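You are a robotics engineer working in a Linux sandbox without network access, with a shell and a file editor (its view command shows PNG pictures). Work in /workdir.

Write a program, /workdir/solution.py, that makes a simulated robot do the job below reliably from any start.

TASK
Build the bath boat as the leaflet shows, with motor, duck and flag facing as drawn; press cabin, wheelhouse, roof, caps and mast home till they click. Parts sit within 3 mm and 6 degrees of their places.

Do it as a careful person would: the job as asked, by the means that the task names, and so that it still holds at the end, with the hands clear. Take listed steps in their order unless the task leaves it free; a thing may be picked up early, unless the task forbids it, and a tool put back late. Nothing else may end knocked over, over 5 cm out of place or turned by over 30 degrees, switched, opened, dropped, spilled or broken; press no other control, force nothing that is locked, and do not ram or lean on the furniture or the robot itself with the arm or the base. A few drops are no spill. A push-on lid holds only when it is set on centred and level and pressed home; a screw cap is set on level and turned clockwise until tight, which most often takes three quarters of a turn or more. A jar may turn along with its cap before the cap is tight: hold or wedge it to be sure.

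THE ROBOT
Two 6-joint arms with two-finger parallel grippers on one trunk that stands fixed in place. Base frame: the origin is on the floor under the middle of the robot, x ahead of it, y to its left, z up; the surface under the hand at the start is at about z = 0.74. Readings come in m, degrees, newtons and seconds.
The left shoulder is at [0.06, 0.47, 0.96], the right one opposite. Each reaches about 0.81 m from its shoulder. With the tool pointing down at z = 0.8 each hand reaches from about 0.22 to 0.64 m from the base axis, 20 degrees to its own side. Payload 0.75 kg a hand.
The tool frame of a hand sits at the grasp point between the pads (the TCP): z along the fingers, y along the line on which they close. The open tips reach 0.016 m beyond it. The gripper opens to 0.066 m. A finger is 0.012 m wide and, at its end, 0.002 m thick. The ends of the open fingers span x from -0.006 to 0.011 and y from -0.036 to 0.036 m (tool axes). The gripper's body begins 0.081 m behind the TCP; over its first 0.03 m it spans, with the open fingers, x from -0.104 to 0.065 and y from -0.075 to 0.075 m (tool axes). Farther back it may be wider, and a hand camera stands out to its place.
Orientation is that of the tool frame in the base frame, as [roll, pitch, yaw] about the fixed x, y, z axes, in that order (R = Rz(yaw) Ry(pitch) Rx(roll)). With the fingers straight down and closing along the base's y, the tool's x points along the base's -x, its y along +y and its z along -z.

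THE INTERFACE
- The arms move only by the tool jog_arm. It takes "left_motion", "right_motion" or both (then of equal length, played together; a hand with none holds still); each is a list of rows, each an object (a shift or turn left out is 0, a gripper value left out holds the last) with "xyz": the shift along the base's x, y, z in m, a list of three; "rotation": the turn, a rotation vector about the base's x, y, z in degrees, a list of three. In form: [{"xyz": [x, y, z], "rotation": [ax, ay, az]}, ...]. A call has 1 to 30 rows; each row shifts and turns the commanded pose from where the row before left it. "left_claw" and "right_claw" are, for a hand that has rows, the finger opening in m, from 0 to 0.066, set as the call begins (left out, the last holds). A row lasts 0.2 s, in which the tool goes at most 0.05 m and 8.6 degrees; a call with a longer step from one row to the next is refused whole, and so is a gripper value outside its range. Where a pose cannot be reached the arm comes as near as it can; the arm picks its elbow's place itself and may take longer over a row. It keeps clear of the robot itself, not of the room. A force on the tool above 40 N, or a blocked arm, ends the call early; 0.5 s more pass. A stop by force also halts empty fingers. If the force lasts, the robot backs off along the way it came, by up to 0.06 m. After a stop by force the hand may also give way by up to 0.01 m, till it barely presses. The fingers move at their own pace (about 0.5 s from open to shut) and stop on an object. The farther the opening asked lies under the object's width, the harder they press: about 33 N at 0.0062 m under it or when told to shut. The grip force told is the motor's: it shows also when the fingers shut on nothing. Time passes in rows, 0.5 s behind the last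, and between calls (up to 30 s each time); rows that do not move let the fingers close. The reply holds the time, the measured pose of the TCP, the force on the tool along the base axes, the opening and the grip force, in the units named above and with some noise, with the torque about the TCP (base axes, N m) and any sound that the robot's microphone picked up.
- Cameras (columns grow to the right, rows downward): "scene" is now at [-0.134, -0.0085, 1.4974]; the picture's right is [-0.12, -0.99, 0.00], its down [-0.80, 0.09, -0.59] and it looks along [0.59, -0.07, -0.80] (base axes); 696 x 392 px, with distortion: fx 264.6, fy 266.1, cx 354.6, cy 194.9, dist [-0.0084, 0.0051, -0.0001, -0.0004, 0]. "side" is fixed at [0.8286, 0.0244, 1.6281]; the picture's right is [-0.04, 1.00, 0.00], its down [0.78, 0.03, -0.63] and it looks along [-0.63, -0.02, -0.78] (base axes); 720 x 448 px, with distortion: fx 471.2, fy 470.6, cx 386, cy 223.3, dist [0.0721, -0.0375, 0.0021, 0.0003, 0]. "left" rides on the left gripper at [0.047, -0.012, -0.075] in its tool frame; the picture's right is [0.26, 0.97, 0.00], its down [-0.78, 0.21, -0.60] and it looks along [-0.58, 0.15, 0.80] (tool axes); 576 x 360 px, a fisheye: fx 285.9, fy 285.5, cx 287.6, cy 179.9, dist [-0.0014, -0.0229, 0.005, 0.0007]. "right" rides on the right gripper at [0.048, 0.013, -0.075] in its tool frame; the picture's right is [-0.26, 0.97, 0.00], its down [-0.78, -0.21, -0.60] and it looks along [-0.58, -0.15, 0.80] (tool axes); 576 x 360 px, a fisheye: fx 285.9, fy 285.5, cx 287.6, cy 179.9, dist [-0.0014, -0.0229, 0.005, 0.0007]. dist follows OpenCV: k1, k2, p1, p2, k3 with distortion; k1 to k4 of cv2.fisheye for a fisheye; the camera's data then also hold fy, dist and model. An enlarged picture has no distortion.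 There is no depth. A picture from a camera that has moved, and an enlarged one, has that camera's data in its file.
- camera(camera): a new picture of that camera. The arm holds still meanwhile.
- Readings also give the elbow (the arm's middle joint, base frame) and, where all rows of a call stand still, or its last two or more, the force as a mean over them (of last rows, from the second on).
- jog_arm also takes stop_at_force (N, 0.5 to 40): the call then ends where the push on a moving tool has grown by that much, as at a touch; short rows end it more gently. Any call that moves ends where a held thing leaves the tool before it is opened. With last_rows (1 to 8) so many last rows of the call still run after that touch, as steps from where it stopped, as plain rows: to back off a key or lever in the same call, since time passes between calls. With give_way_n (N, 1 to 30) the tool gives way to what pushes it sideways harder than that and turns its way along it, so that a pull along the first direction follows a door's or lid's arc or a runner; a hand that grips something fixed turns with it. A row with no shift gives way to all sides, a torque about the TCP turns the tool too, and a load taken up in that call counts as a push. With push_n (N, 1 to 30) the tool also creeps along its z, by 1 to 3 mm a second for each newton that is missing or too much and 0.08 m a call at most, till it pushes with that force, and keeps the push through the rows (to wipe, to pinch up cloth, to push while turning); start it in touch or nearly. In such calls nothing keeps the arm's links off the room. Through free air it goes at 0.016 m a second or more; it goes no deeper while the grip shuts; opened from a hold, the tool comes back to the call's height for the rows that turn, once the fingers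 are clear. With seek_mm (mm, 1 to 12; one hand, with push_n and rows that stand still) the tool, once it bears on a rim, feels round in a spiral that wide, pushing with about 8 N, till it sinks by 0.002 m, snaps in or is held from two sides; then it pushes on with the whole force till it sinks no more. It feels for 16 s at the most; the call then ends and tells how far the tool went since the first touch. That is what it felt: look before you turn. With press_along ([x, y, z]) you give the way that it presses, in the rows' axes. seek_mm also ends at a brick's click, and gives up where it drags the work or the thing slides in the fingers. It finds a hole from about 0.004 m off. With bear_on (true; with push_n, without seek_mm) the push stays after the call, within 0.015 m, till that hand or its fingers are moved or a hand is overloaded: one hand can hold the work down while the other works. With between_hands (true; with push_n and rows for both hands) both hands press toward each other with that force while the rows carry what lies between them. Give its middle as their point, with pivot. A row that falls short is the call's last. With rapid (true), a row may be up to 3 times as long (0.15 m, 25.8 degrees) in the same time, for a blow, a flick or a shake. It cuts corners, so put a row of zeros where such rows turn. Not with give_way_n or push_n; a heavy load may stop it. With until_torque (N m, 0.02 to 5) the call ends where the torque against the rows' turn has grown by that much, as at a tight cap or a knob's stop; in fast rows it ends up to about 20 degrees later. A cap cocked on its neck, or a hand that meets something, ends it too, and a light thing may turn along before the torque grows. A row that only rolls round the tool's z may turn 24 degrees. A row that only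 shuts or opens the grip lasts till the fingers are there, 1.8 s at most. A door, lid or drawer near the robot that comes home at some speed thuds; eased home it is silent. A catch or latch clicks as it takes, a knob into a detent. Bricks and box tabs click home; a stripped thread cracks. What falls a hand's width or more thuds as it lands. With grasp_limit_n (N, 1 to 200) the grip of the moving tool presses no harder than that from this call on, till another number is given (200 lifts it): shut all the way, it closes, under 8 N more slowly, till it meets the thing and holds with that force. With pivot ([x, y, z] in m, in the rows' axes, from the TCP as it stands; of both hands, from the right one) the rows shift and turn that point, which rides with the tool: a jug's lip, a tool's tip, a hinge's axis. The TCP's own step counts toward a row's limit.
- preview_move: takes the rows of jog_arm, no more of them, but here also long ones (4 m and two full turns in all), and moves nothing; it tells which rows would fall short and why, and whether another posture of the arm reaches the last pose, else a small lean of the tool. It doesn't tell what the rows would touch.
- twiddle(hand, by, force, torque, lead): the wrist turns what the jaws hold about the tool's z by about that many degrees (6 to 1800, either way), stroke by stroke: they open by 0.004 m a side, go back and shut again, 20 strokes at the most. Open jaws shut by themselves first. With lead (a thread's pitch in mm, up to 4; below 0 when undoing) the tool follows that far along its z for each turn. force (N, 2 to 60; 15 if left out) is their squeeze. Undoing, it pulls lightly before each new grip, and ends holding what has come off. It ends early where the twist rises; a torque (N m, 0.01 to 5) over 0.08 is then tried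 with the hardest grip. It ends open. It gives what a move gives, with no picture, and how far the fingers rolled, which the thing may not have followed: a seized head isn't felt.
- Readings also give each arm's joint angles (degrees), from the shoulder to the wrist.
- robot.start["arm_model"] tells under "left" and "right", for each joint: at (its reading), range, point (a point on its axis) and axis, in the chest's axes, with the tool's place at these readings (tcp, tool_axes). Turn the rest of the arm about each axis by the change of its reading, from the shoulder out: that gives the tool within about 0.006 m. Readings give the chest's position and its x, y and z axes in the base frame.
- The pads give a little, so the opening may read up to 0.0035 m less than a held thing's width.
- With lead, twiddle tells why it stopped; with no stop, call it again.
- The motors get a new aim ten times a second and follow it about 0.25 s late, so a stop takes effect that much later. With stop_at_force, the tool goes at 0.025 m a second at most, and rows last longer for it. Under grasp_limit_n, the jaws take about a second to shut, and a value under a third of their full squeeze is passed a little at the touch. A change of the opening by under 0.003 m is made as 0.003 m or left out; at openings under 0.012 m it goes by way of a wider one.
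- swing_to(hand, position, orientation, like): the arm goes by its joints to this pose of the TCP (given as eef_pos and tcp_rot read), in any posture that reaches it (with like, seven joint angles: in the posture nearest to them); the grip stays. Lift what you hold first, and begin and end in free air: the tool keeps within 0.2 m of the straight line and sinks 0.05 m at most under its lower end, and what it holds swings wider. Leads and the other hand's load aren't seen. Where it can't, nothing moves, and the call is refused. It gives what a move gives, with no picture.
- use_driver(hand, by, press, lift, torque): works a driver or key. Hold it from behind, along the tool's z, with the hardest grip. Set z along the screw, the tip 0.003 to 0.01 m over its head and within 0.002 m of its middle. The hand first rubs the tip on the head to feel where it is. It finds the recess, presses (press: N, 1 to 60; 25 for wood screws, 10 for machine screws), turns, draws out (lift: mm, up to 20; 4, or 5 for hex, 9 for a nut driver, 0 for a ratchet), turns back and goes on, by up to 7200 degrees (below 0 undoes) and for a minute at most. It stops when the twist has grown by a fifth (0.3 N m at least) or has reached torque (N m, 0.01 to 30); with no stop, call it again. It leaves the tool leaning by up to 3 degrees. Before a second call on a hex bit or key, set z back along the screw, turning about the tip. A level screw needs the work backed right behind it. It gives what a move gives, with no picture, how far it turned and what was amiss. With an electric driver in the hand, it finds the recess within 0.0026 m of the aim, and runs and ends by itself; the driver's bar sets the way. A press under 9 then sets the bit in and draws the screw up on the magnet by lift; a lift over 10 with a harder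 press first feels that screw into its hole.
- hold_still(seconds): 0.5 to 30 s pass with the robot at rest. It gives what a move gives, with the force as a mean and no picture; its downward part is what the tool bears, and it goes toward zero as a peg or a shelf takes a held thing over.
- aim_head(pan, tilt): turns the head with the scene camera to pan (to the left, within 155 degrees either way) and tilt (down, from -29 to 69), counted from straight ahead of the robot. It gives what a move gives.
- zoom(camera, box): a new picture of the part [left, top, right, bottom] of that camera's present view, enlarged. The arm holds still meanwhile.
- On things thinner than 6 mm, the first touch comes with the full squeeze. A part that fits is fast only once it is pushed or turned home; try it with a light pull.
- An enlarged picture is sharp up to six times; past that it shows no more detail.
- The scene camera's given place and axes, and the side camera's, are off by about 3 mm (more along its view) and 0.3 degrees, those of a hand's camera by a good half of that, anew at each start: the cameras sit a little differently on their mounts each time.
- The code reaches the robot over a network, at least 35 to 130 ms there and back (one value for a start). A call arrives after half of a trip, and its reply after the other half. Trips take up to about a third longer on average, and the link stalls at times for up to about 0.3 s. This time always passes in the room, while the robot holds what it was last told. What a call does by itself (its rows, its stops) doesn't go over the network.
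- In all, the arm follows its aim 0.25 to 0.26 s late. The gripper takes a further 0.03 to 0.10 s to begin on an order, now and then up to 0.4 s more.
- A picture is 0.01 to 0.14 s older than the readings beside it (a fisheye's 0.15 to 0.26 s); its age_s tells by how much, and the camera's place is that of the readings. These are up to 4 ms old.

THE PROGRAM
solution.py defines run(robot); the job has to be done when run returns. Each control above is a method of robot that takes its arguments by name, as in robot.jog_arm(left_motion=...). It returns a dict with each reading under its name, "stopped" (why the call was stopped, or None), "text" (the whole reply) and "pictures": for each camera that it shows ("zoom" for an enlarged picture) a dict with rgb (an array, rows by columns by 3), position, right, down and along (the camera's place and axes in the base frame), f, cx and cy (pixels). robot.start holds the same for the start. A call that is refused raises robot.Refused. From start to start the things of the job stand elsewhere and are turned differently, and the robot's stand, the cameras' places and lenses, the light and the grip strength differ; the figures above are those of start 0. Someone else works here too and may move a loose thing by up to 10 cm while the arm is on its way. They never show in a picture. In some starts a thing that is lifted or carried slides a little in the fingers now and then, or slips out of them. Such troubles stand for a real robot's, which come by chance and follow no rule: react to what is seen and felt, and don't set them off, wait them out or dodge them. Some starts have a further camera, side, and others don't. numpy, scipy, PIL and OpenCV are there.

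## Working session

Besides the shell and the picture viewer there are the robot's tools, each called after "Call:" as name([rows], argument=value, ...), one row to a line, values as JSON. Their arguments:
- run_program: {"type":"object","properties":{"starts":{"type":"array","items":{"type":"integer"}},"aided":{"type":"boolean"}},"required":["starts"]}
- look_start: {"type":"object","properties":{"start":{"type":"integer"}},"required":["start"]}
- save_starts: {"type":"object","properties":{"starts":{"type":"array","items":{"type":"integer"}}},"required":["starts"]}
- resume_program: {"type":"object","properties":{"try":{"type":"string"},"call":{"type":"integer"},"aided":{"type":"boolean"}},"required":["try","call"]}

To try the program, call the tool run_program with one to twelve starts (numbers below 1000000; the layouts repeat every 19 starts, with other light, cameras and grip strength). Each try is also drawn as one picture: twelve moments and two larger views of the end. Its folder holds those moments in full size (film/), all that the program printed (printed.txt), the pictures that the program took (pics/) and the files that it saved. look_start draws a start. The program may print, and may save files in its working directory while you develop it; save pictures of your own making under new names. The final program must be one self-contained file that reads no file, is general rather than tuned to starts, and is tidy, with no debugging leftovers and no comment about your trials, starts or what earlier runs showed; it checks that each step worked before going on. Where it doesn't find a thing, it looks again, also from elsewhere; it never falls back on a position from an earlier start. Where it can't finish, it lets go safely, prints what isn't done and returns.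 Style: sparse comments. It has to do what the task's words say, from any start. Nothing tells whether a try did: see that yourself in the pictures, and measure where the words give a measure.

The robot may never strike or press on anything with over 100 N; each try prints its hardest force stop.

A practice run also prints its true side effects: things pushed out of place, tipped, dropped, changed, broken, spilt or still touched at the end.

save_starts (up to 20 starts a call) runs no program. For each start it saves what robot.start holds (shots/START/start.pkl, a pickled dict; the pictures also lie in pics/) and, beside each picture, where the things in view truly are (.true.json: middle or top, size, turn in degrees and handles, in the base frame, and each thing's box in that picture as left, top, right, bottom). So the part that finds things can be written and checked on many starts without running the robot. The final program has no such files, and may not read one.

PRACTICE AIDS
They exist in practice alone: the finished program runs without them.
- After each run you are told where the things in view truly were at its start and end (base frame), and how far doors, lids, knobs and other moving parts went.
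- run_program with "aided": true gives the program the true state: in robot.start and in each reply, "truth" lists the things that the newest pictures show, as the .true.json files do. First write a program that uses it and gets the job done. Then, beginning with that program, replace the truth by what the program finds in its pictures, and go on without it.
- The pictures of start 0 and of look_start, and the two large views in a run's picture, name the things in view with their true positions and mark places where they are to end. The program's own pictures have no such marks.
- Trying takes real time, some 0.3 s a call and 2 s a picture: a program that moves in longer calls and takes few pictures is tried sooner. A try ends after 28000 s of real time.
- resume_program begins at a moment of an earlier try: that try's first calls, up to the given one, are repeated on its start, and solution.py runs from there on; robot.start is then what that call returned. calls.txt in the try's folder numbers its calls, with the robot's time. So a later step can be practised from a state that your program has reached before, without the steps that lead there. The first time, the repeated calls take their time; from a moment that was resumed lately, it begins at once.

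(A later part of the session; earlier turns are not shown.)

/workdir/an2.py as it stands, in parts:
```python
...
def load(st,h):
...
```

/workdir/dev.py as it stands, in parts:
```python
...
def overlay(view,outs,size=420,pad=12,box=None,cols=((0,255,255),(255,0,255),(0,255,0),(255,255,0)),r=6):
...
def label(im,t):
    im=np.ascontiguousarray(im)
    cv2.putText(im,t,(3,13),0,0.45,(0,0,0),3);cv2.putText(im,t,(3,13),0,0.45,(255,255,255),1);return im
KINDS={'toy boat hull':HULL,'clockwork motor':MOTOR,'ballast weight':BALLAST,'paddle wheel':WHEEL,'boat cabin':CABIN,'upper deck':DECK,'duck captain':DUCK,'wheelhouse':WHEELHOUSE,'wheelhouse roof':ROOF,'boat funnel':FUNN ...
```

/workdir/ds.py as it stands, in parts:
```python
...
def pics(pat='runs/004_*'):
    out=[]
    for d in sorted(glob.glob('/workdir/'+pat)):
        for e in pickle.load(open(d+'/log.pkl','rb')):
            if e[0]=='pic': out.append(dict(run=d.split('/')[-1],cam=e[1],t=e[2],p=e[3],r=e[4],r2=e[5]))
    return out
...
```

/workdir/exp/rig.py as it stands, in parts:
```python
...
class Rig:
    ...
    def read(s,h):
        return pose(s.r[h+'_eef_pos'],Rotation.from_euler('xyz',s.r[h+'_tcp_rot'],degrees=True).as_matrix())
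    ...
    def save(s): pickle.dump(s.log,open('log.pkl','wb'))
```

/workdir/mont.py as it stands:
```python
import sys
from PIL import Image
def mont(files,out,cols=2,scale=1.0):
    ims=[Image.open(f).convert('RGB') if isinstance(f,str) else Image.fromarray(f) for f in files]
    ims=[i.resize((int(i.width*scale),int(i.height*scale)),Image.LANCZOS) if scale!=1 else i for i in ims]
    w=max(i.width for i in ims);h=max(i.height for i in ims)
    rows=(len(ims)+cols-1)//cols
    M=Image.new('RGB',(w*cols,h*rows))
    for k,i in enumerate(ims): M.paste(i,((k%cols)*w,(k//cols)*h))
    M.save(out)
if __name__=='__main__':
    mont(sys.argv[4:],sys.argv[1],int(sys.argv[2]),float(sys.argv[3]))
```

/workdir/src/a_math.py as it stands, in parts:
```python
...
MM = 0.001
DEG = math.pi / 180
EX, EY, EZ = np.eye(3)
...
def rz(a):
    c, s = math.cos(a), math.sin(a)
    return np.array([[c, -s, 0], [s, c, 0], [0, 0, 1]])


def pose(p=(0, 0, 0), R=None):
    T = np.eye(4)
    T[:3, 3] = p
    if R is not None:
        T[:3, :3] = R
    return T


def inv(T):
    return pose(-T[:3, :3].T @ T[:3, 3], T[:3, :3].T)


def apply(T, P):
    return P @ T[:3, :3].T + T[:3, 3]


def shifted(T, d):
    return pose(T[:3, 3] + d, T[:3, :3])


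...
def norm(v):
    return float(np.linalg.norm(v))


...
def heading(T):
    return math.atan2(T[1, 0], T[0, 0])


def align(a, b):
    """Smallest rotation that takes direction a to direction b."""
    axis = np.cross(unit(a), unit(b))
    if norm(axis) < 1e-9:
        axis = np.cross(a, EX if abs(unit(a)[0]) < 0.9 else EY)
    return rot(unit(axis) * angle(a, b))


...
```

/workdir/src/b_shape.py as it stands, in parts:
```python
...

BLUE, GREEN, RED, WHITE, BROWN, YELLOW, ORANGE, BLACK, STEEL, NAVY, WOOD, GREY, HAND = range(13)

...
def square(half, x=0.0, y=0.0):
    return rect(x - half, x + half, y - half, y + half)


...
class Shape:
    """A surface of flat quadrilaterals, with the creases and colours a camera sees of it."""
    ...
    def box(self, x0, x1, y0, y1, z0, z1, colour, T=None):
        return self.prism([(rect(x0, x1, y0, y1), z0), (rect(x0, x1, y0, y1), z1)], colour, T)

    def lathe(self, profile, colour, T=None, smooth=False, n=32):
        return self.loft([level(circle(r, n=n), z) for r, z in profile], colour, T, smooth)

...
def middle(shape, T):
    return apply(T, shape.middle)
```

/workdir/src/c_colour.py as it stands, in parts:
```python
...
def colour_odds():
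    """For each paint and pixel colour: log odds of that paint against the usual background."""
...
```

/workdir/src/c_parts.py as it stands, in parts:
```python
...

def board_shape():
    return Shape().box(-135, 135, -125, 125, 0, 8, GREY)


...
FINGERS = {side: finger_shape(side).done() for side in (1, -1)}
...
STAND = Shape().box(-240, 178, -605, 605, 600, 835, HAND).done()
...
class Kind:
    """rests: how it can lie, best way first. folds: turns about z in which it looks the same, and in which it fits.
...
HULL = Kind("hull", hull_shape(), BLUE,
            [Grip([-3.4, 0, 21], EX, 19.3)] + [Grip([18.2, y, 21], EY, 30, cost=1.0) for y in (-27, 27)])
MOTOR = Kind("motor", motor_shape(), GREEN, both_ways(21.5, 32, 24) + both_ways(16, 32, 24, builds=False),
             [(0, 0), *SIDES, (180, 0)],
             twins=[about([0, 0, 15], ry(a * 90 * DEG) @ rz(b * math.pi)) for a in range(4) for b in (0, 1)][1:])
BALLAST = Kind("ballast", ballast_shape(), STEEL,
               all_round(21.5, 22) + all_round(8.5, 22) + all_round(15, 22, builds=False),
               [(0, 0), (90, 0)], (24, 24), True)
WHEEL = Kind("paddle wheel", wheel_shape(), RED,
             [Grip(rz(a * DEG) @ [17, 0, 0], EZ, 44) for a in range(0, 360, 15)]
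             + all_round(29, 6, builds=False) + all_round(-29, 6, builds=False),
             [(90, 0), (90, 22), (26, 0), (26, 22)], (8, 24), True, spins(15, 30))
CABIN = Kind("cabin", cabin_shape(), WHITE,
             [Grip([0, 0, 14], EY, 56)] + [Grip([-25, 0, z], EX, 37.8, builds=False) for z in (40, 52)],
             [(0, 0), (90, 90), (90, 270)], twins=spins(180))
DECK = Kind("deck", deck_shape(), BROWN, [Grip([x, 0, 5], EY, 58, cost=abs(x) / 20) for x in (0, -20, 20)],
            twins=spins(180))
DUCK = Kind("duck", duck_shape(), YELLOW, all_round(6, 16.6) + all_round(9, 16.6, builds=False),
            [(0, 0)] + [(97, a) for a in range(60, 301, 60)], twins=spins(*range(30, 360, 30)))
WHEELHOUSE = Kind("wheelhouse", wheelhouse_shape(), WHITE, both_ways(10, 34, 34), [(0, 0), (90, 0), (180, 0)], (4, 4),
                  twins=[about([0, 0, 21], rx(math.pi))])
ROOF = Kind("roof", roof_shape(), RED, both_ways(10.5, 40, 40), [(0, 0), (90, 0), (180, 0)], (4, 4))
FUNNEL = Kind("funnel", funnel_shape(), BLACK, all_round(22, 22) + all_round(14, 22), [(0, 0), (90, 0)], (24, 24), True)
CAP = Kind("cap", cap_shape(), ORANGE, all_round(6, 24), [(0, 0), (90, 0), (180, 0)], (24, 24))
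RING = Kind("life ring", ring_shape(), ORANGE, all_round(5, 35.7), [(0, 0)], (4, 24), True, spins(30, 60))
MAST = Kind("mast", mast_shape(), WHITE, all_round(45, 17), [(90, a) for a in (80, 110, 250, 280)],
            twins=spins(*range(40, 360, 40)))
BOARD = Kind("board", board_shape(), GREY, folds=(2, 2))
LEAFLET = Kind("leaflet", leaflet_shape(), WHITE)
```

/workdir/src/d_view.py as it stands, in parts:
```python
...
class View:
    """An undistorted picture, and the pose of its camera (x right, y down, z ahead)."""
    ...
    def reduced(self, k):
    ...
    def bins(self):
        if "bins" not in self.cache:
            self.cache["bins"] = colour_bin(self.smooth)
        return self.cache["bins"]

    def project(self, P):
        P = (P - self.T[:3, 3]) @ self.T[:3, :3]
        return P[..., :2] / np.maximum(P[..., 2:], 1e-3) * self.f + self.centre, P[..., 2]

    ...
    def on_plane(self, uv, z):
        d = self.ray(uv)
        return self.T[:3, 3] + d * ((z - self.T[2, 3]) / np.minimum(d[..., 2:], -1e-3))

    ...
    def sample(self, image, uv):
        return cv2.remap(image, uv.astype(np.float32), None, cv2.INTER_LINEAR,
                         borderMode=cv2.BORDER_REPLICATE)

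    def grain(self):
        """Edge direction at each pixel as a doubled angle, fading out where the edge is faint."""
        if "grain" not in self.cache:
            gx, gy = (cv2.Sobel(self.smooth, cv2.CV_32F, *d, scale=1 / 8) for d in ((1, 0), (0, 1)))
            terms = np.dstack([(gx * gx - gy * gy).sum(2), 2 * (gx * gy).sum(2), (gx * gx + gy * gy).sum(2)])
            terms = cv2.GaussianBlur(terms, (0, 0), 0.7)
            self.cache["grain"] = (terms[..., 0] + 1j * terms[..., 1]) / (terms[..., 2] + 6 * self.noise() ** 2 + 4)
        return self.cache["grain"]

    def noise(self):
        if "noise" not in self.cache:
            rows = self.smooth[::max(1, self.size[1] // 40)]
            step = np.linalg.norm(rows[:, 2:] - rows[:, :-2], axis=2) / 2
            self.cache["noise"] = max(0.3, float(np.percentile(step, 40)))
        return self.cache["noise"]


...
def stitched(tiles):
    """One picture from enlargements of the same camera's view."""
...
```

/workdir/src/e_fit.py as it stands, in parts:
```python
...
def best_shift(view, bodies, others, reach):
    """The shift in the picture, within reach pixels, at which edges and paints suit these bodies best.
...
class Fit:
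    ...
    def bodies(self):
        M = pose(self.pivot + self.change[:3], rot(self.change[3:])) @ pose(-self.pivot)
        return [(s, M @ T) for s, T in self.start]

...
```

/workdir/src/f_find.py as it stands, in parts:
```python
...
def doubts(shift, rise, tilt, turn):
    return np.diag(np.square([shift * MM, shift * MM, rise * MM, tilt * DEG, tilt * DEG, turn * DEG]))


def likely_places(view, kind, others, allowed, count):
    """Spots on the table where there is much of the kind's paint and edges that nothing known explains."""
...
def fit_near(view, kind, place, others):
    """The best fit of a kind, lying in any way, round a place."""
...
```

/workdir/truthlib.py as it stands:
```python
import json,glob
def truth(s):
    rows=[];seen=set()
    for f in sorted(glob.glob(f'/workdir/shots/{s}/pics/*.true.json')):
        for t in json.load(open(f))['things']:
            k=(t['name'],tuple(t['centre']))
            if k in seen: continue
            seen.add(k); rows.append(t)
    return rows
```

```bash
cd /workdir; export OMP_NUM_THREADS=1 OPENBLAS_NUM_THREADS=1; cat > det1.py <<'E'
from dev import *
from ds import pics
from truthlib import truth
def mosaic(s):
    P=pics(f'runs/00[78]_start{s}')
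    return View(stitched([p['p'] for p in P if p['t']=='tile'])) if P else None
def region(x0,x1,y0,y1): return lambda P:(P[...,0]>x0)&(P[...,0]<x1)&(P[...,1]>y0)&(P[...,1]<y1)
if __name__=='__main__':
  for s in map(int,sys.argv[1:]):
    try: v=mosaic(s)
    except Exception: v=None
    if v is None: continue
    tr=truth(s);others=[(STAND,np.eye(4))];ims=[];res=[]
    print(s,'gain',round(v.gain,2),v.size)
    allowed=region(.17,.55,-.62,.62)
    for k,kind in enumerate((HULL,BOARD,BOARD,LEAFLET,DECK,WHEEL,CABIN,ROOF,MOTOR,RING,CAP,CAP,FUNNEL,FUNNEL,MAST,WHEELHOUSE,DUCK,BALLAST)):
        t0=time.time()
        C=[np.array(t['centre']) for t in tr if KINDS[t['name']] is kind] or [np.zeros(3)]
        if k==1: allowed=region(.17,.5,.1,.55)
        if k==2: allowed=region(.17,.5,-.55,-.1)
        if kind is LEAFLET:
            c=(others[-1][1][:3,3]+others[-2][1][:3,3])/2
            G=sorted((best_shift(v.reduced(8),[(kind.shape,pose([c[0]+.225,c[1],TABLE],rz(a*DEG)))],[],14) for a in range(-8,9,2)),key=lambda g:-g[0])
            fits=[Fit(v,G[0][1],doubts(20,1,1,5),[],20)]
            print('   boards',[(np.round(o[1][:3,3],3),round(heading(o[1])/DEG)) for o in others[-2:]],'leaflet',np.round(fits[0].T[:3,3]-c,3),round(heading(fits[0].T)/DEG,1))
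            allowed=region(.17,c[0]+.2,c[1]-.56,c[1]+.56)
        else:
            fits=[]
            for p in likely_places(v,kind,others,allowed,6):
                fits.append(fit_near(v,kind,p,others))
                if fits[-1].score>.7 and fits[-1].edges>.45: break
        f=max(fits,key=lambda f:f.score)
        d=lambda f:min(norm((middle(kind.shape,f.T)-c)[:2]) for c in C)*1000
        if (len(fits)>1 or d(f)>8) and k>3 or k==0 or f.edges<.42: print(f'  {kind.name:12}{time.time()-t0:.1f}s',' | '.join(f'{"*" if g is f else ""}{g.edges:.2f} {g.paint:.1f} d{d(g):.0f}' for g in fits))
        others.append((kind.shape,f.T));ims.append(label(overlay(v,[f.outline],200,r=1),f'{kind.name} {f.score:.2f}'));res.append((kind.name,f.T,f.edges,f.paint))
    mont(ims,f'/tmp/d{s}.png',9); pickle.dump(res,open(f'/tmp/d{s}.pkl','wb'))
E
python det1.py 0 1 2 > /tmp/a.txt & python det1.py 3 4 5 > /tmp/b.txt; wait; cat /tmp/a.txt /tmp/b.txt
```

```text
0 gain 0.97 [2652  804]
  hull        0.5s *0.69 2.0 d5
   boards [(array([0.32, 0.28, 0.73]), 178), (array([ 0.33, -0.33,  0.73]), 0)] leaflet [ 0.22 -0.01  0.01] -0.4
  paddle wheel0.4s *0.59 1.8 d10
  life ring   0.5s 0.13 -0.7 d310 | 0.11 -0.7 d263 | *0.48 1.9 d18
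  funnel      0.7s *0.06 1.1 d612 | 0.10 -0.1 d73 | 0.07 1.0 d564 | 0.13 -0.9 d469 | 0.13 -0.5 d55 | 0.11 -0.9 d86
  mast        1.7s 0.32 1.2 d727 | 0.32 1.2 d770 | *0.34 1.1 d803 | 0.35 0.9 d141 | 0.30 0.8 d129 | 0.14 0.0 d582
  wheelhouse  0.7s 0.14 0.4 d127 | 0.07 -0.0 d631 | 0.08 -0.4 d673 | *0.18 0.7 d6 | 0.07 -0.4 d597 | 0.05 -2.9 d680
  duck        1.2s 0.22 1.8 d707 | 0.22 1.2 d666 | *0.50 1.9 d5
1 gain 1.01 [3205  971]
  hull        0.3s *0.67 2.1 d10
  board       0.1s *0.36 0.2 d14
   boards [(array([0.41, 0.28, 0.74]), 174), (array([ 0.42, -0.35,  0.73]), 4)] leaflet [ 0.23 -0.02  0.  ] 1.3
  paddle wheel0.3s *0.63 2.2 d11
  motor       0.4s *0.66 2.3 d8
  life ring   0.5s 0.10 -0.8 d174 | 0.16 -0.5 d288 | *0.55 1.9 d13
  funnel      0.6s 0.25 0.6 d515 | 0.15 0.8 d221 | 0.17 0.7 d213 | 0.07 1.3 d229 | *0.32 0.3 d375 | 0.16 0.8 d368
  funnel      0.6s 0.25 0.6 d515 | 0.15 0.8 d221 | 0.17 0.7 d213 | 0.07 1.3 d229 | 0.16 0.8 d368 | *0.64 2.1 d16
  mast        1.7s 0.22 0.3 d510 | 0.32 0.9 d745 | *0.33 0.9 d713 | 0.17 0.5 d180 | 0.05 -0.4 d332 | 0.07 -0.8 d267
  wheelhouse  0.9s *0.49 0.6 d9 | 0.17 -0.3 d701 | 0.13 -0.2 d287 | 0.14 -0.4 d632 | 0.11 -0.2 d331 | 0.13 -0.6 d581
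  duck        1.3s 0.15 0.4 d523 | 0.13 0.1 d491 | *0.58 1.9 d6
  ballast     0.6s 0.24 1.1 d475 | 0.13 0.9 d466 | 0.14 1.3 d501 | 0.14 1.1 d136 | 0.10 0.6 d180 | *0.31 1.6 d507
2 gain 1.03 [2772  840]
  hull        0.3s *0.59 2.1 d6
   boards [(array([0.37, 0.22, 0.73]), 3), (array([ 0.36, -0.38,  0.74]), -2)] leaflet [ 0.23 -0.01  0.01] 1.2
  life ring   0.4s 0.13 -0.9 d90 | 0.12 -0.8 d102 | *0.49 1.9 d6
  cap         0.1s *0.73 1.9 d9
  funnel      0.1s *0.64 2.0 d13
  funnel      0.7s *0.17 0.8 d10 | 0.14 0.3 d581 | 0.29 -0.8 d30 | 0.14 -0.1 d27 | 0.10 0.1 d148 | 0.15 -1.4 d484
  mast        1.6s 0.12 0.8 d636 | *0.36 1.3 d769 | 0.29 1.2 d810 | 0.34 1.0 d124 | 0.33 1.0 d128 | 0.12 0.9 d136
  ballast     0.6s 0.17 0.8 d595 | 0.16 1.3 d461 | *0.21 1.2 d137 | 0.19 1.0 d203 | 0.21 1.0 d414 | 0.15 0.5 d161
3 gain 1.13 [2641  798]
  hull        0.4s *0.70 1.9 d7
   boards [(array([0.39, 0.33, 0.73]), 0), (array([ 0.38, -0.29,  0.73]), -1)] leaflet [ 0.22 -0.01  0.01] -0.1
  cabin       1.5s *0.46 0.6 d56 | 0.09 0.1 d214 | 0.20 0.2 d865 | 0.04 -0.8 d788 | 0.18 0.2 d783 | 0.20 -1.8 d586
  motor       2.2s *0.43 2.3 d8 | 0.08 -1.3 d131 | 0.07 -1.0 d173 | 0.07 -2.8 d801 | 0.02 -3.7 d909 | 0.02 -3.7 d84
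  life ring   0.3s 0.17 -0.8 d196 | 0.09 -0.7 d79 | *0.48 1.7 d10
  funnel      0.6s 0.10 1.3 d12 | 0.14 0.1 d65 | 0.16 1.0 d451 | *0.59 0.5 d10 | 0.17 -0.7 d480 | 0.05 -1.0 d83
  funnel      0.7s 0.10 1.3 d12 | 0.14 0.1 d65 | *0.16 1.0 d451 | 0.17 -0.7 d480 | 0.05 -1.0 d83 | 0.05 -1.9 d512
  mast        1.7s 0.33 1.2 d713 | 0.33 1.4 d788 | 0.38 1.5 d754 | 0.12 1.3 d556 | 0.34 0.9 d95 | *0.67 1.7 d13
  wheelhouse  0.5s 0.13 0.5 d288 | 0.15 0.3 d350 | 0.12 0.3 d316 | *0.53 1.1 d7
  duck        0.8s 0.22 1.4 d662 | *0.55 2.0 d4
  ballast     0.2s 0.13 1.5 d687 | *0.57 1.1 d5
4 gain 0.96 [2976  900]
  hull        0.3s *0.67 2.1 d6
   boards [(array([0.36, 0.25, 0.73]), 3), (array([ 0.38, -0.39,  0.74]), 0)] leaflet [ 0.22 -0.    0.01] -0.3
  life ring   0.7s 0.16 -0.9 d67 | *0.18 -0.2 d6 | 0.14 -0.8 d177 | 0.06 -2.0 d194 | 0.02 -2.1 d733 | 0.07 -2.1 d195
  cap         0.1s *0.76 1.9 d9
  funnel      0.1s *0.62 1.8 d8
  funnel      0.4s 0.10 0.1 d405 | 0.13 -0.7 d401 | 0.09 0.5 d28 | *0.57 1.5 d5
  mast        1.7s 0.36 1.2 d539 | 0.33 1.1 d612 | 0.34 0.8 d281 | 0.30 0.9 d208 | 0.33 0.8 d242 | *0.70 1.6 d8
  wheelhouse  0.7s 0.10 0.3 d84 | 0.14 -0.1 d93 | *0.16 0.3 d126 | 0.06 -0.4 d801 | 0.06 -0.1 d717 | 0.06 -0.1 d760
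  duck        1.2s 0.24 1.8 d581 | 0.25 1.8 d620 | *0.58 1.9 d8
5 gain 0.96 [2377  720]
  hull        0.2s *0.68 2.0 d9
  board       0.1s *0.35 -0.5 d21
   boards [(array([0.41, 0.32, 0.78]), 93), (array([ 0.4 , -0.28,  0.78]), 94)] leaflet [ 0.24 -0.04 -0.03] -1.5
  paddle wheel0.3s *0.52 1.9 d13
  motor       0.5s *0.53 2.3 d10
  life ring   0.5s 0.12 -0.8 d67 | 0.13 -1.0 d156 | 0.44 1.5 d8 | *0.45 1.5 d7 | 0.06 -1.0 d221 | 0.07 -1.0 d243
  cap         0.1s *0.63 1.9 d10
  cap         0.1s *0.62 1.8 d11
  funnel      0.6s 0.18 0.6 d515 | 0.25 0.8 d370 | 0.19 0.5 d394 | 0.18 0.6 d133 | 0.12 1.7 d738 | *0.63 1.9 d14
  funnel      0.6s 0.18 0.6 d515 | 0.25 0.8 d370 | 0.19 0.5 d394 | 0.18 0.6 d133 | 0.12 1.7 d738 | *0.71 2.1 d16
  mast        1.1s 0.10 0.5 d722 | 0.26 0.5 d627 | 0.16 0.5 d668 | *0.62 1.4 d10
  wheelhouse  0.8s *0.45 0.7 d14 | 0.24 -0.7 d204 | 0.10 -0.5 d158 | 0.08 -0.2 d712 | 0.09 -0.7 d657 | 0.08 -1.0 d311
  duck        2.5s 0.22 0.8 d577 | *0.41 2.3 d1 | 0.10 -1.1 d531 | 0.14 -1.6 d412 | 0.04 -1.8 d679 | 0.15 -1.6 d437
  ballast     0.6s 0.20 1.0 d609 | 0.23 0.9 d133 | *0.30 1.2 d788 | 0.19 0.5 d715 | 0.19 1.2 d589 | 0.25 1.0 d629
```

```bash
cd /workdir; export OMP_NUM_THREADS=1 OPENBLAS_NUM_THREADS=1; cat > t.py <<'E'
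from det1 import *
rows=[]
for s in (0,1):
    v=mosaic(s).reduced(3)
    O=colour_odds()
    sm=cv2.resize(v.rgb,(900,272))
    M=[sm]
    for p in (WHITE,BLACK,STEEL):
        M.append(cv2.resize(cv2.applyColorMap(np.clip((O[p][v.bins()]+1)*70,0,255).astype(np.uint8),cv2.COLORMAP_VIRIDIS)[...,::-1],(900,272)))
    M.append(cv2.resize(cv2.applyColorMap(np.clip(np.abs(v.grain())*255,0,255).astype(np.uint8),cv2.COLORMAP_VIRIDIS)[...,::-1],(900,272)))
    rows.append(np.vstack(M))
Image.fromarray(np.hstack(rows)).save('/tmp/a.png')
E
python t.py
```

```text
(no output)
```

View /tmp/a.png

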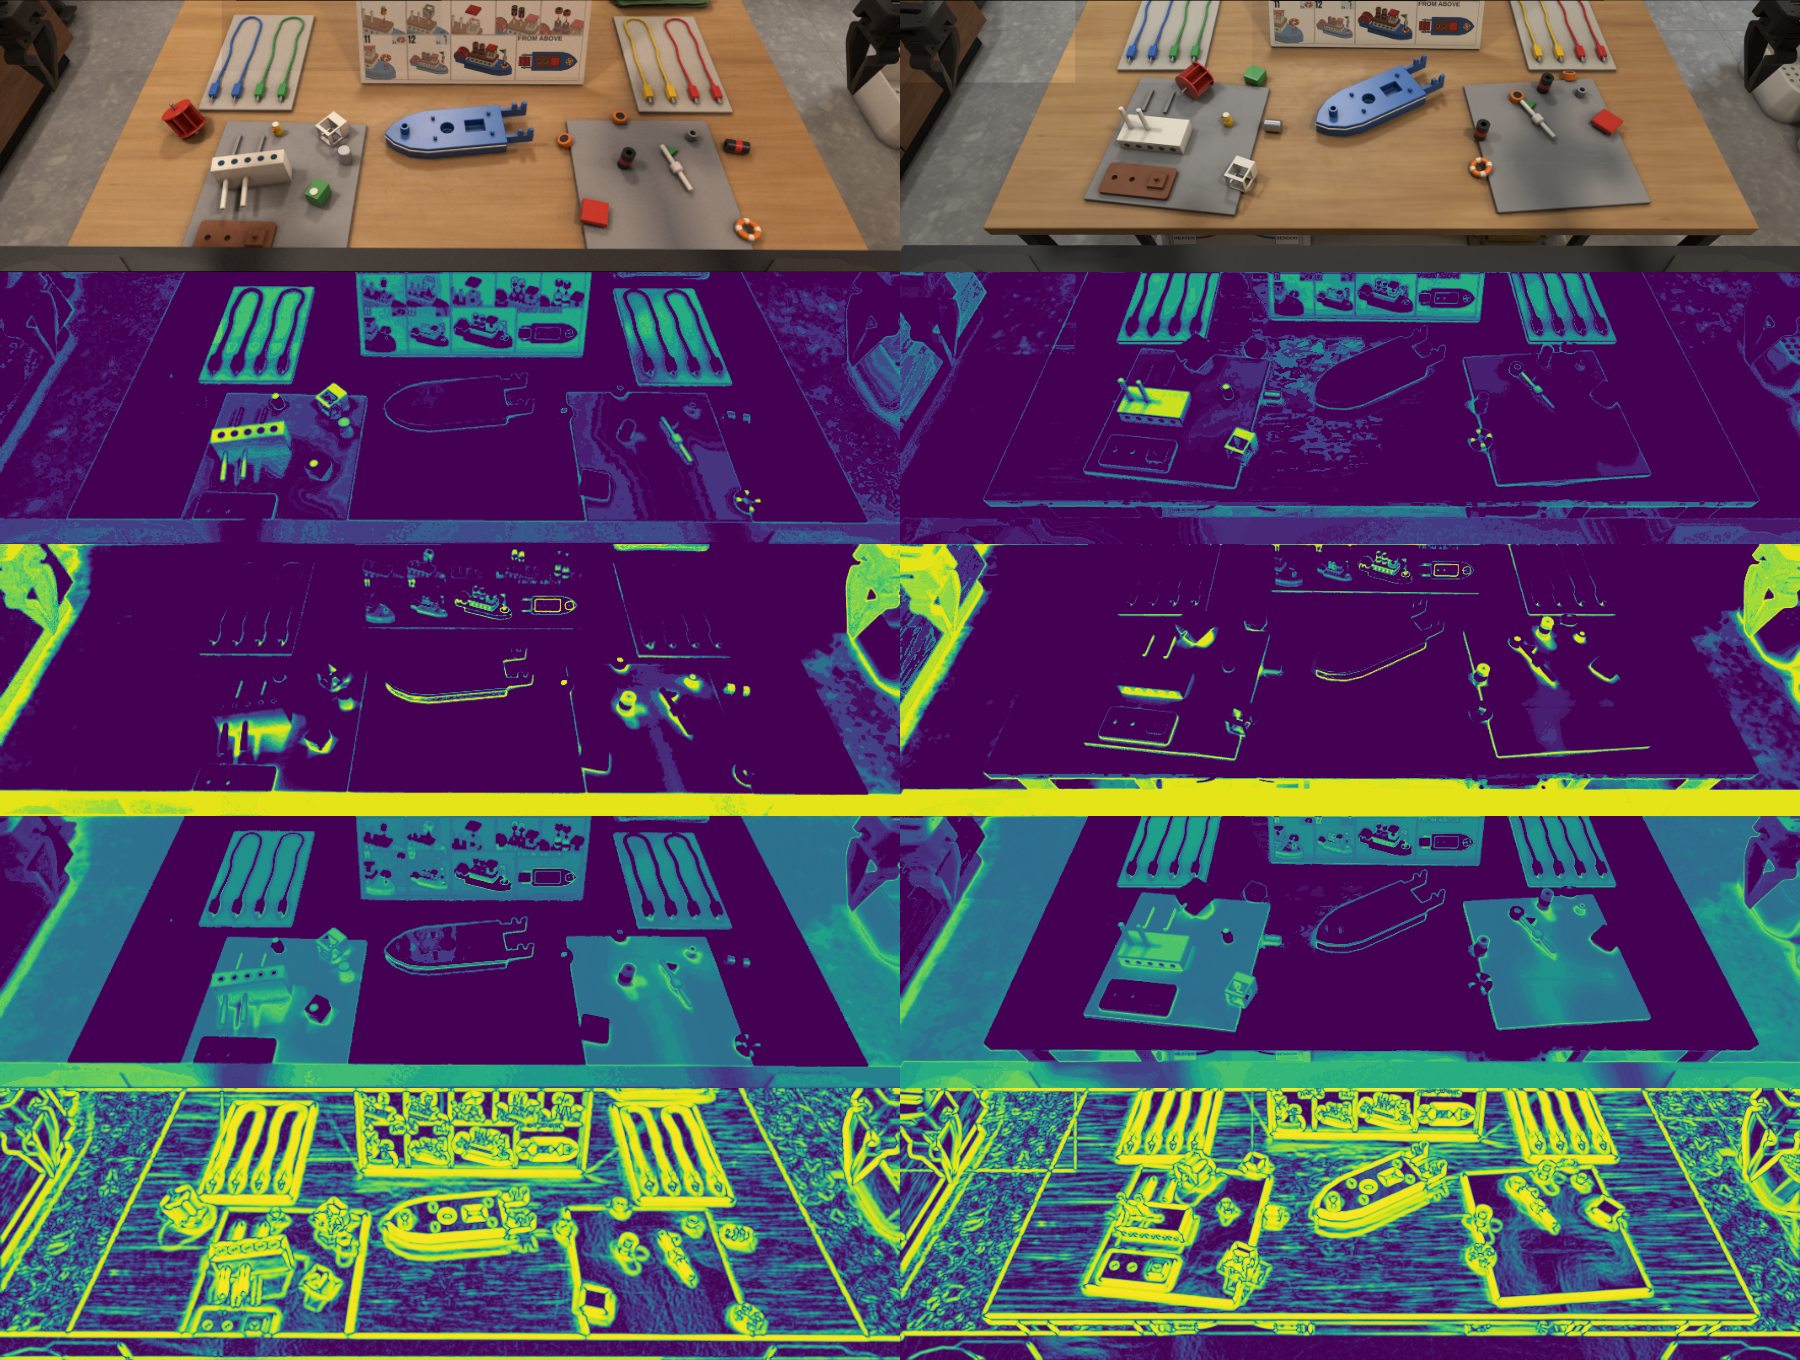

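```bash
cd /workdir; export OMP_NUM_THREADS=1 OPENBLAS_NUM_THREADS=1; cat > t.py <<'E'
from det1 import *
ims=[]
for s in (0,1,2,3):
    v=mosaic(s);res=pickle.load(open(f'/tmp/d{s}.pkl','rb'))
    for k in (1,2):
        T=res[k][1].copy(); c=v.T[:3,3]; m=T[:3,3]+[0,0,.008]; m=c+(m-c)*(0.748-c[2])/(m[2]-c[2])
        yaw=(heading(T)+np.pi/2)%np.pi-np.pi/2
        g=np.dstack(np.meshgrid(np.arange(-200,200),np.arange(-560,140)))[...,::-1]*-MM
        g=np.dstack([g,np.zeros(g.shape[:2])])
        P=apply(pose(m,rz(yaw)),g)
        im=v.sample(v.rgb,v.project(P)[0])
        for a in range(0,700,50): im[a+10,::3]=(0,255,255)
        for a in range(0,400,50): im[::3,a]=(0,255,255)
        ims.append(label(im,f'{s} {k} yaw {yaw/DEG:.1f} {np.round(m,3)}'))
mont(ims,'/tmp/a.png',4)
E
python t.py
```

```text
(no output)
```

View /tmp/a.png

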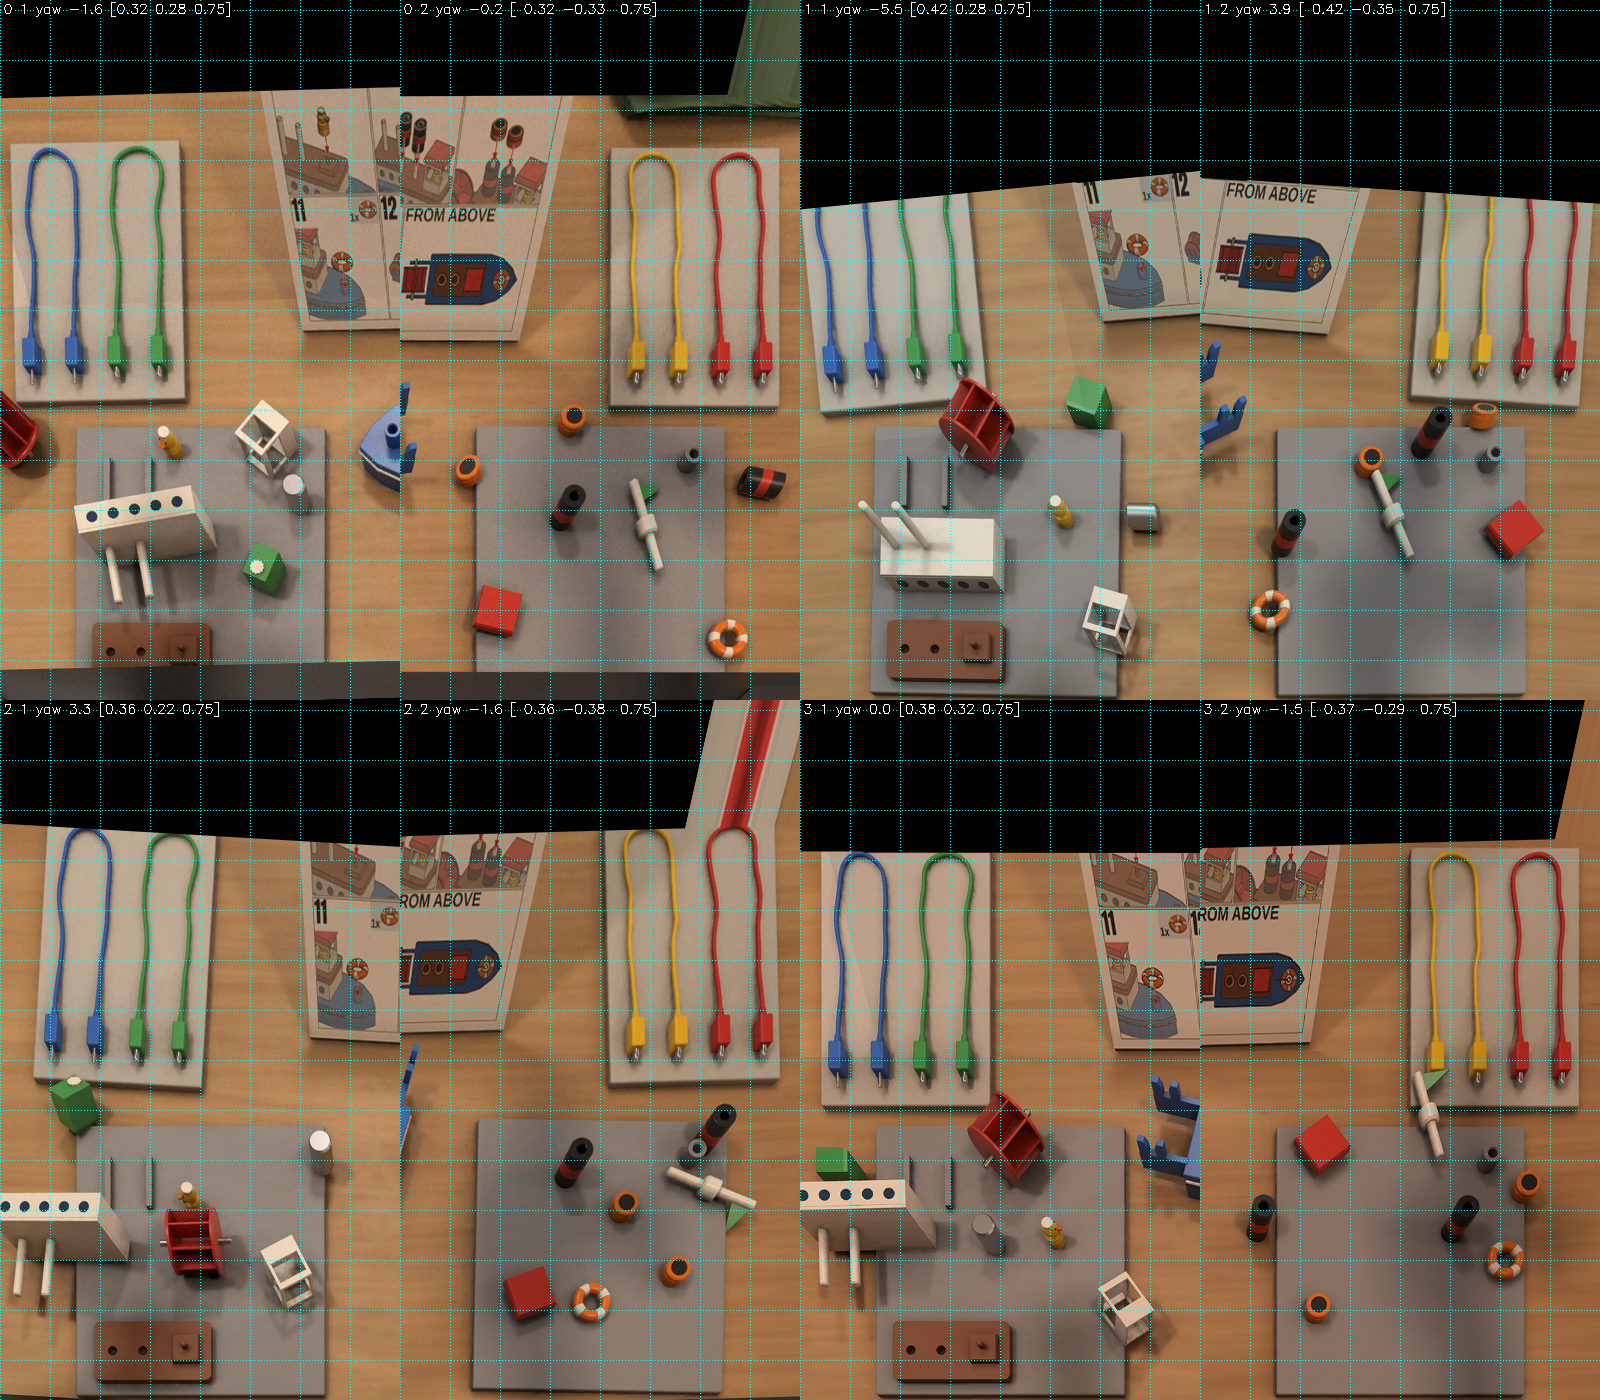

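```bash
cd /workdir; export OMP_NUM_THREADS=1 OPENBLAS_NUM_THREADS=1
python - <<'E'
import re
p='src/c_parts.py';s=open(p).read()
s=s.replace('''def board_shape():
    return Shape().box(-135, 135, -125, 125, 0, 8, GREY)
''','''def board_shape(rails):
    s = Shape().box(-135, 135, -125, 125, 0, 8, GREY)
    if rails:
        return s.box(50, 100, 88, 92, 8, 14, GREY).box(50, 100, 48, 52, 8, 14, GREY)
    return s.lathe([(8.5, 8), (8.5, 24), (4.5, 24), (4.5, 8)], GREY, pose([93, -86, 0]), n=16)


def tray_shape():
    s = Shape().box(-130, 130, -84, 84, 0, 8, WHITE)
    for y in (-63, -21, 21, 63):
        s.box(-103, -72, y - 7, y + 7, 8, 20, ANY)
    return s
''')
s=s.replace('''BOARD = Kind("board", board_shape(), GREY, folds=(2, 2))
''','''BOARDS = [Kind("board", board_shape(rails), GREY) for rails in (True, False)]
TRAY = Kind("cable tray", tray_shape(), WHITE)
''')
open(p,'w').write(s)
p='src/b_shape.py';s=open(p).read()
s=s.replace("GREY, HAND = range(13)","GREY, HAND, ANY = range(14)")
open(p,'w').write(s)
p='src/d_view.py';s=open(p).read()
s=s.replace("(terms[..., 2] + 6 * self.noise() ** 2 + 4)","(terms[..., 2] + 6 * self.noise() ** 2 + 36)")
open(p,'w').write(s)
E
cat > src/f_find.py <<'E'


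# ---------------------------------------------------------------- finding things

TABLE = 0.74
BOARD_TOP = TABLE + 0.008
FLAT = [kind.shape for kind in (*BOARDS, TRAY)]


def doubts(shift, rise, tilt, turn):
    return np.diag(np.square([shift * MM, shift * MM, rise * MM, tilt * DEG, tilt * DEG, turn * DEG]))


def region(x0, x1, y0, y1):
    return lambda P: (P[..., 0] > x0) & (P[..., 0] < x1) & (P[..., 1] > y0) & (P[..., 1] < y1)


def ground(P, bodies, grown=0.0):
    """The height of the table, or of a board on it, under these points."""
    z = np.full(P.shape[:-1], TABLE)
    for shape, T in bodies:
        if shape in FLAT:
            z[np.all(np.abs(apply(inv(T), P)[..., :2]) < shape.high[:2] + grown, -1)] = BOARD_TOP
    return z


def grounded(view, shape, T, others):
    """The pose slid along its line of sight until it touches what is under it."""
    sight = middle(shape, T) - view.T[:3, 3]
    for _ in range(2):
        P = apply(T, shape.convex)
        T = shifted(T, sight * (ground(P, others, -0.003) - P[:, 2]).max() / min(sight[2], -0.2 * norm(sight)))
    return T


def likely_places(view, kind, others, allowed, count):
    """Spots on the table where there is much of the kind's paint and edges that nothing known explains."""
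    pixel = view.project(view.on_plane(view.size / 2, TABLE))[1] / view.f
    size = np.cbrt(np.prod(kind.shape.high - kind.shape.low) * max(1.0, kind.shape.radius / 0.05))
    small = view.reduced(np.clip(size / pixel / 14, 1, 8))
    grid = np.dstack(np.meshgrid(*(np.arange(n) for n in small.size)))
    places = small.on_plane(grid, TABLE + 0.015)
    covered, lined = np.zeros((2, *grid.shape[:2]), np.uint8)
    for shape, T in others:
        uv = small.project(apply(T, shape.points))[0].clip(-5000, 5000).round().astype(np.int32)
        cv2.polylines(lined, list(uv[shape.quads]), True, 1, 5)
        for quad in uv[shape.quads] if shape not in FLAT[:2] else ():
            cv2.fillConvexPoly(covered, quad, 1)
    free = allowed(places) & (covered == 0)
    width = size / pixel * small.f / view.f
    paint = np.maximum(colour_odds()[kind.paint][small.bins()], 0) * free
    interest = cv2.GaussianBlur(paint, (0, 0), width * 0.35)
    if kind.shape.radius < 0.1:
        interest *= cv2.GaussianBlur(np.abs(small.grain()) ** 4 * (free & (lined == 0)), (0, 0), width * 0.35)
    peaks = np.flatnonzero((interest == cv2.dilate(interest, np.ones((int(width * 0.7) | 1,) * 2))) & (interest > 0.01))
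    return places.reshape(-1, 3)[peaks[np.argsort(-interest.ravel()[peaks])[:count]]]


def lying_poses(kind, place):
    shape = kind.shape
    for down in kind.rests:
        turns = kind.folds if abs(down[2]) > 0.99 else 1
        for yaw in np.arange(0, 359 / turns, 6 if shape.radius > 0.1 else 15) if kind.grips else range(-12, 13, 3):
            R = rz(yaw * DEG) @ align(down, -EZ)
            height = -((shape.convex - shape.middle) @ R[2]).min()
            yield pose([*place[:2], TABLE + 0.004 + height] - R @ shape.middle, R)


def best_twin(view, kind, fit, doubt, others, margin=0.0):
    """The fit, or that of a pose that looks nearly the same if the picture clearly prefers it."""
    rivals = [Fit(view, [(kind.shape, fit.T @ turn)], doubt, others, 6) for turn in kind.twins]
    rival = max(rivals, key=lambda f: f.score, default=fit)
    return rival if rival.score > fit.score + margin else fit


def fit_near(view, kind, place, others):
    """The best fit of a kind, lying in any way, round a place."""
    shape = kind.shape
    radius = shape.radius * view.f / view.project(place)[1]
    hiding = [(s, T) for s, T in others if s is STAND or s in FINGERS.values()
              or (s not in FLAT and norm(middle(s, T) - place) < s.radius + 1.5 * shape.radius + 0.02)]
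    small = view.reduced(radius / (30 if shape.radius > 0.04 else 19))
    guesses = sorted((best_shift(small, [(shape, T)], hiding, 13) for T in lying_poses(kind, place)), key=lambda g: -g[0])
    doubt = doubts(20, 2, 0.3 if shape.radius > 0.1 else 15, 15)

    def fitted(T, reach, count):
        return Fit(view, [(shape, grounded(view, shape, T, others))], doubt, hiding, reach, count=count)

    fit = max((fitted(bodies[0][1], 3 * view.f / small.f + 3, 200) for _, bodies in guesses[:6]), key=lambda f: f.score)
    return best_twin(view, kind, fitted(fit.T, 8, 300), doubt, hiding) if fit.edges > 0.25 else fit


def find(view, kind, others, allowed, count=10):
    """The best fit of a kind among the allowed places, or None where nothing looks like it."""
    best = None
    for place in likely_places(view, kind, others, allowed, count):
        fit = fit_near(view, kind, place, others)
        if best is None or fit.score > best.score:
            best = fit
        if best.edges > 0.5 and best.score > 0.7:
            break
    return best
E
cat > det1.py <<'E'
from dev import *
from ds import pics
from truthlib import truth
def mosaic(s):
    P=[p['p'] for p in pics(f'runs/00[78]_start{s}') if p['t']=='tile']
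    return View(stitched(P)) if P else None
if __name__=='__main__':
  for s in map(int,sys.argv[1:]):
    v=mosaic(s)
    if v is None: continue
    tr=truth(s);others=[(STAND,np.eye(4))];ims=[];res=[];t00=time.time()
    print(s,'gain',round(v.gain,2),v.size)
    for k,kind in enumerate((HULL,*BOARDS,LEAFLET,TRAY,TRAY,DECK,WHEEL,CABIN,ROOF,MOTOR,CAP,CAP,RING,DUCK,MAST,WHEELHOUSE,FUNNEL,FUNNEL,BALLAST)):
        t0=time.time()
        C=[np.array(t['centre']) for t in tr if KINDS[t['name']] is kind] or [np.zeros(3)]
        if k==0: allowed=region(.17,.56,-.62,.62)
        if k==1: allowed=region(.17,.5,.1,.55)
        if k==2: allowed=region(.17,.5,-.55,-.1)
        if k==3: c=(others[-1][1][:3,3]+others[-2][1][:3,3])/2;allowed=region(.17,c[0]+.22,c[1]-.58,c[1]+.58)
        if k in(3,4,5):
            fits=[fit_near(v,kind,c+[[.3,0,0],[.29,.42,0],[.29,-.42,0]][k-3],others)]
            if fits[0].edges<.4 or norm((middle(kind.shape,fits[0].T)-c-[[.3,0,0],[.29,.42,0],[.29,-.42,0]][k-3])[:2])>.02: print('  ',kind.name,np.round(middle(kind.shape,fits[0].T)-c,3),round(heading(fits[0].T)/DEG,1),round(fits[0].edges,2))
        else:
            fits=[]
            for p in likely_places(v,kind,others,allowed,8):
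                fits.append(fit_near(v,kind,p,others))
                if fits[-1].score>.7 and fits[-1].edges>.5 or k<3: break
        f=max(fits,key=lambda f:f.score)
        d=lambda f:min(norm((middle(kind.shape,f.T)-c)[:2]) for c in C)*1000
        if (len(fits)>1 or d(f)>15) and k>5 or f.edges<.4 and k<3: print(f'  {kind.name:12}{time.time()-t0:.1f}s',' | '.join(f'{"*" if g is f else ""}{g.edges:.2f} {g.paint:.1f} d{d(g):.0f}' for g in fits[:5]))
        others.append((kind.shape,f.T));ims.append(label(overlay(v,[f.outline],200,r=1),f'{kind.name} {f.score:.2f}'));res.append((kind.name,f.T,f.edges,f.paint))
    mont(ims,f'/tmp/d{s}.png',10); pickle.dump(res,open(f'/tmp/d{s}.pkl','wb'))
E
sed -i "s/'boat parts board':BOARD,'boat trim board':BOARD/'boat parts board':BOARDS[0],'boat trim board':BOARDS[1]/" dev.py
python det1.py 0 1 2 > /tmp/a.txt & python det1.py 3 4 5 > /tmp/b.txt; wait; cat /tmp/a.txt /tmp/b.txt
```

```text
0 gain 0.97 [2652  804]
   cable tray [0.29 0.4  0.01] -0.1 0.49
   cable tray [ 0.28 -0.4   0.01] -0.6 0.49
  cap         0.2s 0.18 -0.1 d267 | *0.64 2.0 d6
  life ring   0.3s 0.07 -1.1 d18 | *0.44 2.0 d11 | 0.06 -1.9 d152 | 0.09 -0.9 d922 | 0.08 -1.9 d780
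  duck        1.1s *0.50 1.9 d3 | 0.07 0.0 d139 | 0.06 -1.2 d789
  mast        0.6s 0.13 -0.2 d580 | *0.60 1.1 d6
  wheelhouse  0.4s *0.18 0.1 d5 | 0.11 -0.2 d59 | 0.05 -2.9 d686
  funnel      0.3s 0.21 -0.0 d19 | 0.10 0.8 d19 | *0.54 1.2 d7
  funnel      0.9s 0.21 -0.0 d19 | 0.10 0.8 d19 | 0.12 -0.5 d470 | 0.11 1.1 d634 | 0.12 0.1 d505
1 gain 1.01 [3205  971]
  board       0.1s *0.23 0.1 d17
   cable tray [0.3  0.4  0.01] -0.2 0.38
   cable tray [ 0.3  -0.39  0.01] 0.1 0.44
  cap         0.8s 0.17 -0.5 d180 | 0.17 -0.4 d174 | *0.44 1.5 d3 | 0.13 -1.3 d114 | 0.12 -1.0 d284
  life ring   0.4s *0.49 1.9 d1 | 0.04 -2.0 d67 | 0.05 -1.4 d126 | 0.05 -0.9 d135 | 0.09 -1.7 d450
  mast        2.1s 0.10 -0.1 d522 | 0.04 -0.6 d339 | 0.22 -1.0 d211 | 0.19 -1.0 d486 | 0.09 -0.6 d259
  wheelhouse  1.0s *0.43 0.7 d5 | 0.15 -0.1 d285 | 0.14 -0.6 d501 | 0.19 -0.4 d120 | 0.14 -0.5 d636
  funnel      0.6s 0.22 0.2 d226 | 0.18 0.3 d353 | 0.29 0.4 d374 | 0.24 0.4 d408 | *0.56 2.1 d4
  ballast     0.8s 0.24 0.5 d6 | 0.11 1.3 d300 | *0.42 1.3 d230 | 0.21 1.5 d504 | 0.14 1.0 d134
2 gain 1.03 [2772  840]
  board       0.1s *0.25 -0.1 d8
   cable tray [0.3  0.4  0.01] -0.2 0.46
   cable tray [ 0.3  -0.4   0.01] -0.3 0.49
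  life ring   0.2s *0.08 -1.1 d5 | 0.07 -1.8 d607
  mast        0.6s 0.12 -0.1 d631 | *0.55 1.6 d4
  funnel      0.2s 0.30 -0.1 d11 | *0.62 2.1 d6
  funnel      1.0s *0.20 1.2 d581 | 0.30 -0.8 d34 | 0.09 1.1 d659 | 0.06 -0.3 d46 | 0.15 0.3 d671
  ballast     0.8s 0.13 0.9 d148 | 0.13 1.0 d207 | *0.46 0.3 d4 | 0.12 0.9 d571 | 0.17 1.3 d469
3 gain 1.13 [2641  798]
  board       0.2s *0.38 -0.0 d500
  deck        1.0s *0.46 2.1 d10 | 0.14 -0.2 d136 | 0.21 -0.3 d529 | 0.05 -0.4 d180 | 0.05 -1.7 d643
  cap         0.2s 0.18 0.2 d81 | *0.65 1.9 d3
  life ring   0.3s *0.10 -0.6 d6 | 0.08 -1.1 d247 | 0.08 -1.3 d668 | 0.07 -1.8 d583
  mast        0.9s 0.08 0.0 d556 | 0.08 -0.3 d597 | *0.53 1.4 d9
  wheelhouse  0.7s *0.53 1.1 d3 | 0.11 -0.0 d139 | 0.08 -0.8 d547 | 0.06 -0.8 d373 | 0.09 -0.3 d154
  funnel      0.8s *0.06 1.3 d11 | 0.18 0.1 d20 | 0.17 0.0 d436 | 0.19 -0.9 d20 | 0.13 -0.6 d482
  funnel      0.8s *0.17 0.0 d436 | 0.19 -0.9 d20 | 0.13 -0.6 d482 | 0.16 -0.1 d26 | 0.07 -0.5 d79
4 gain 0.96 [2976  900]
   cable tray [0.29 0.39 0.01] -0.1 0.48
  cap         0.2s 0.14 0.5 d62 | *0.73 1.9 d5
  life ring   0.2s *0.08 -1.0 d8 | 0.04 -1.9 d189 | 0.03 -2.8 d143
  mast        0.6s 0.12 -0.1 d516 | *0.71 1.6 d5
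  wheelhouse  0.6s *0.49 0.6 d5 | 0.15 -0.6 d129 | 0.11 -2.0 d523 | 0.11 -0.8 d531
5 gain 0.96 [2377  720]
   leaflet [ 0.29 -0.04  0.14] -1.4 0.86
   cable tray [0.3  0.36 0.01] -0.4 0.44
   cable tray [ 0.28 -0.45  0.01] -4.9 0.42
  deck        0.3s 0.42 1.4 d13 | *0.71 1.9 d7
  paddle wheel0.7s 0.12 -0.6 d734 | *0.51 1.9 d10
  cap         0.2s 0.16 0.3 d60 | *0.62 1.9 d8
  life ring   0.3s *0.43 1.5 d5 | 0.06 -1.2 d243 | 0.07 -1.2 d218 | 0.09 -2.2 d624 | 0.06 -2.0 d640
  duck        3.1s *0.40 2.3 d11 | 0.20 0.7 d553 | 0.21 0.8 d575 | 0.09 -1.1 d426 | 0.09 -1.2 d442
  mast        1.2s 0.10 0.7 d724 | 0.15 0.2 d674 | 0.23 0.1 d623 | 0.11 -0.2 d317 | *0.61 1.4 d8
  wheelhouse  1.0s *0.48 0.6 d7 | 0.19 -0.5 d209 | 0.10 -0.5 d153 | 0.03 -0.2 d702 | 0.09 -0.7 d367
  funnel      0.8s 0.10 0.9 d717 | 0.16 0.3 d549 | 0.06 1.1 d564 | 0.14 0.2 d742 | 0.19 0.5 d129
  ballast     0.5s 0.22 0.3 d324 | 0.23 0.9 d796 | 0.34 1.2 d690 | 0.35 1.0 d422 | 0.23 0.4 d337
```

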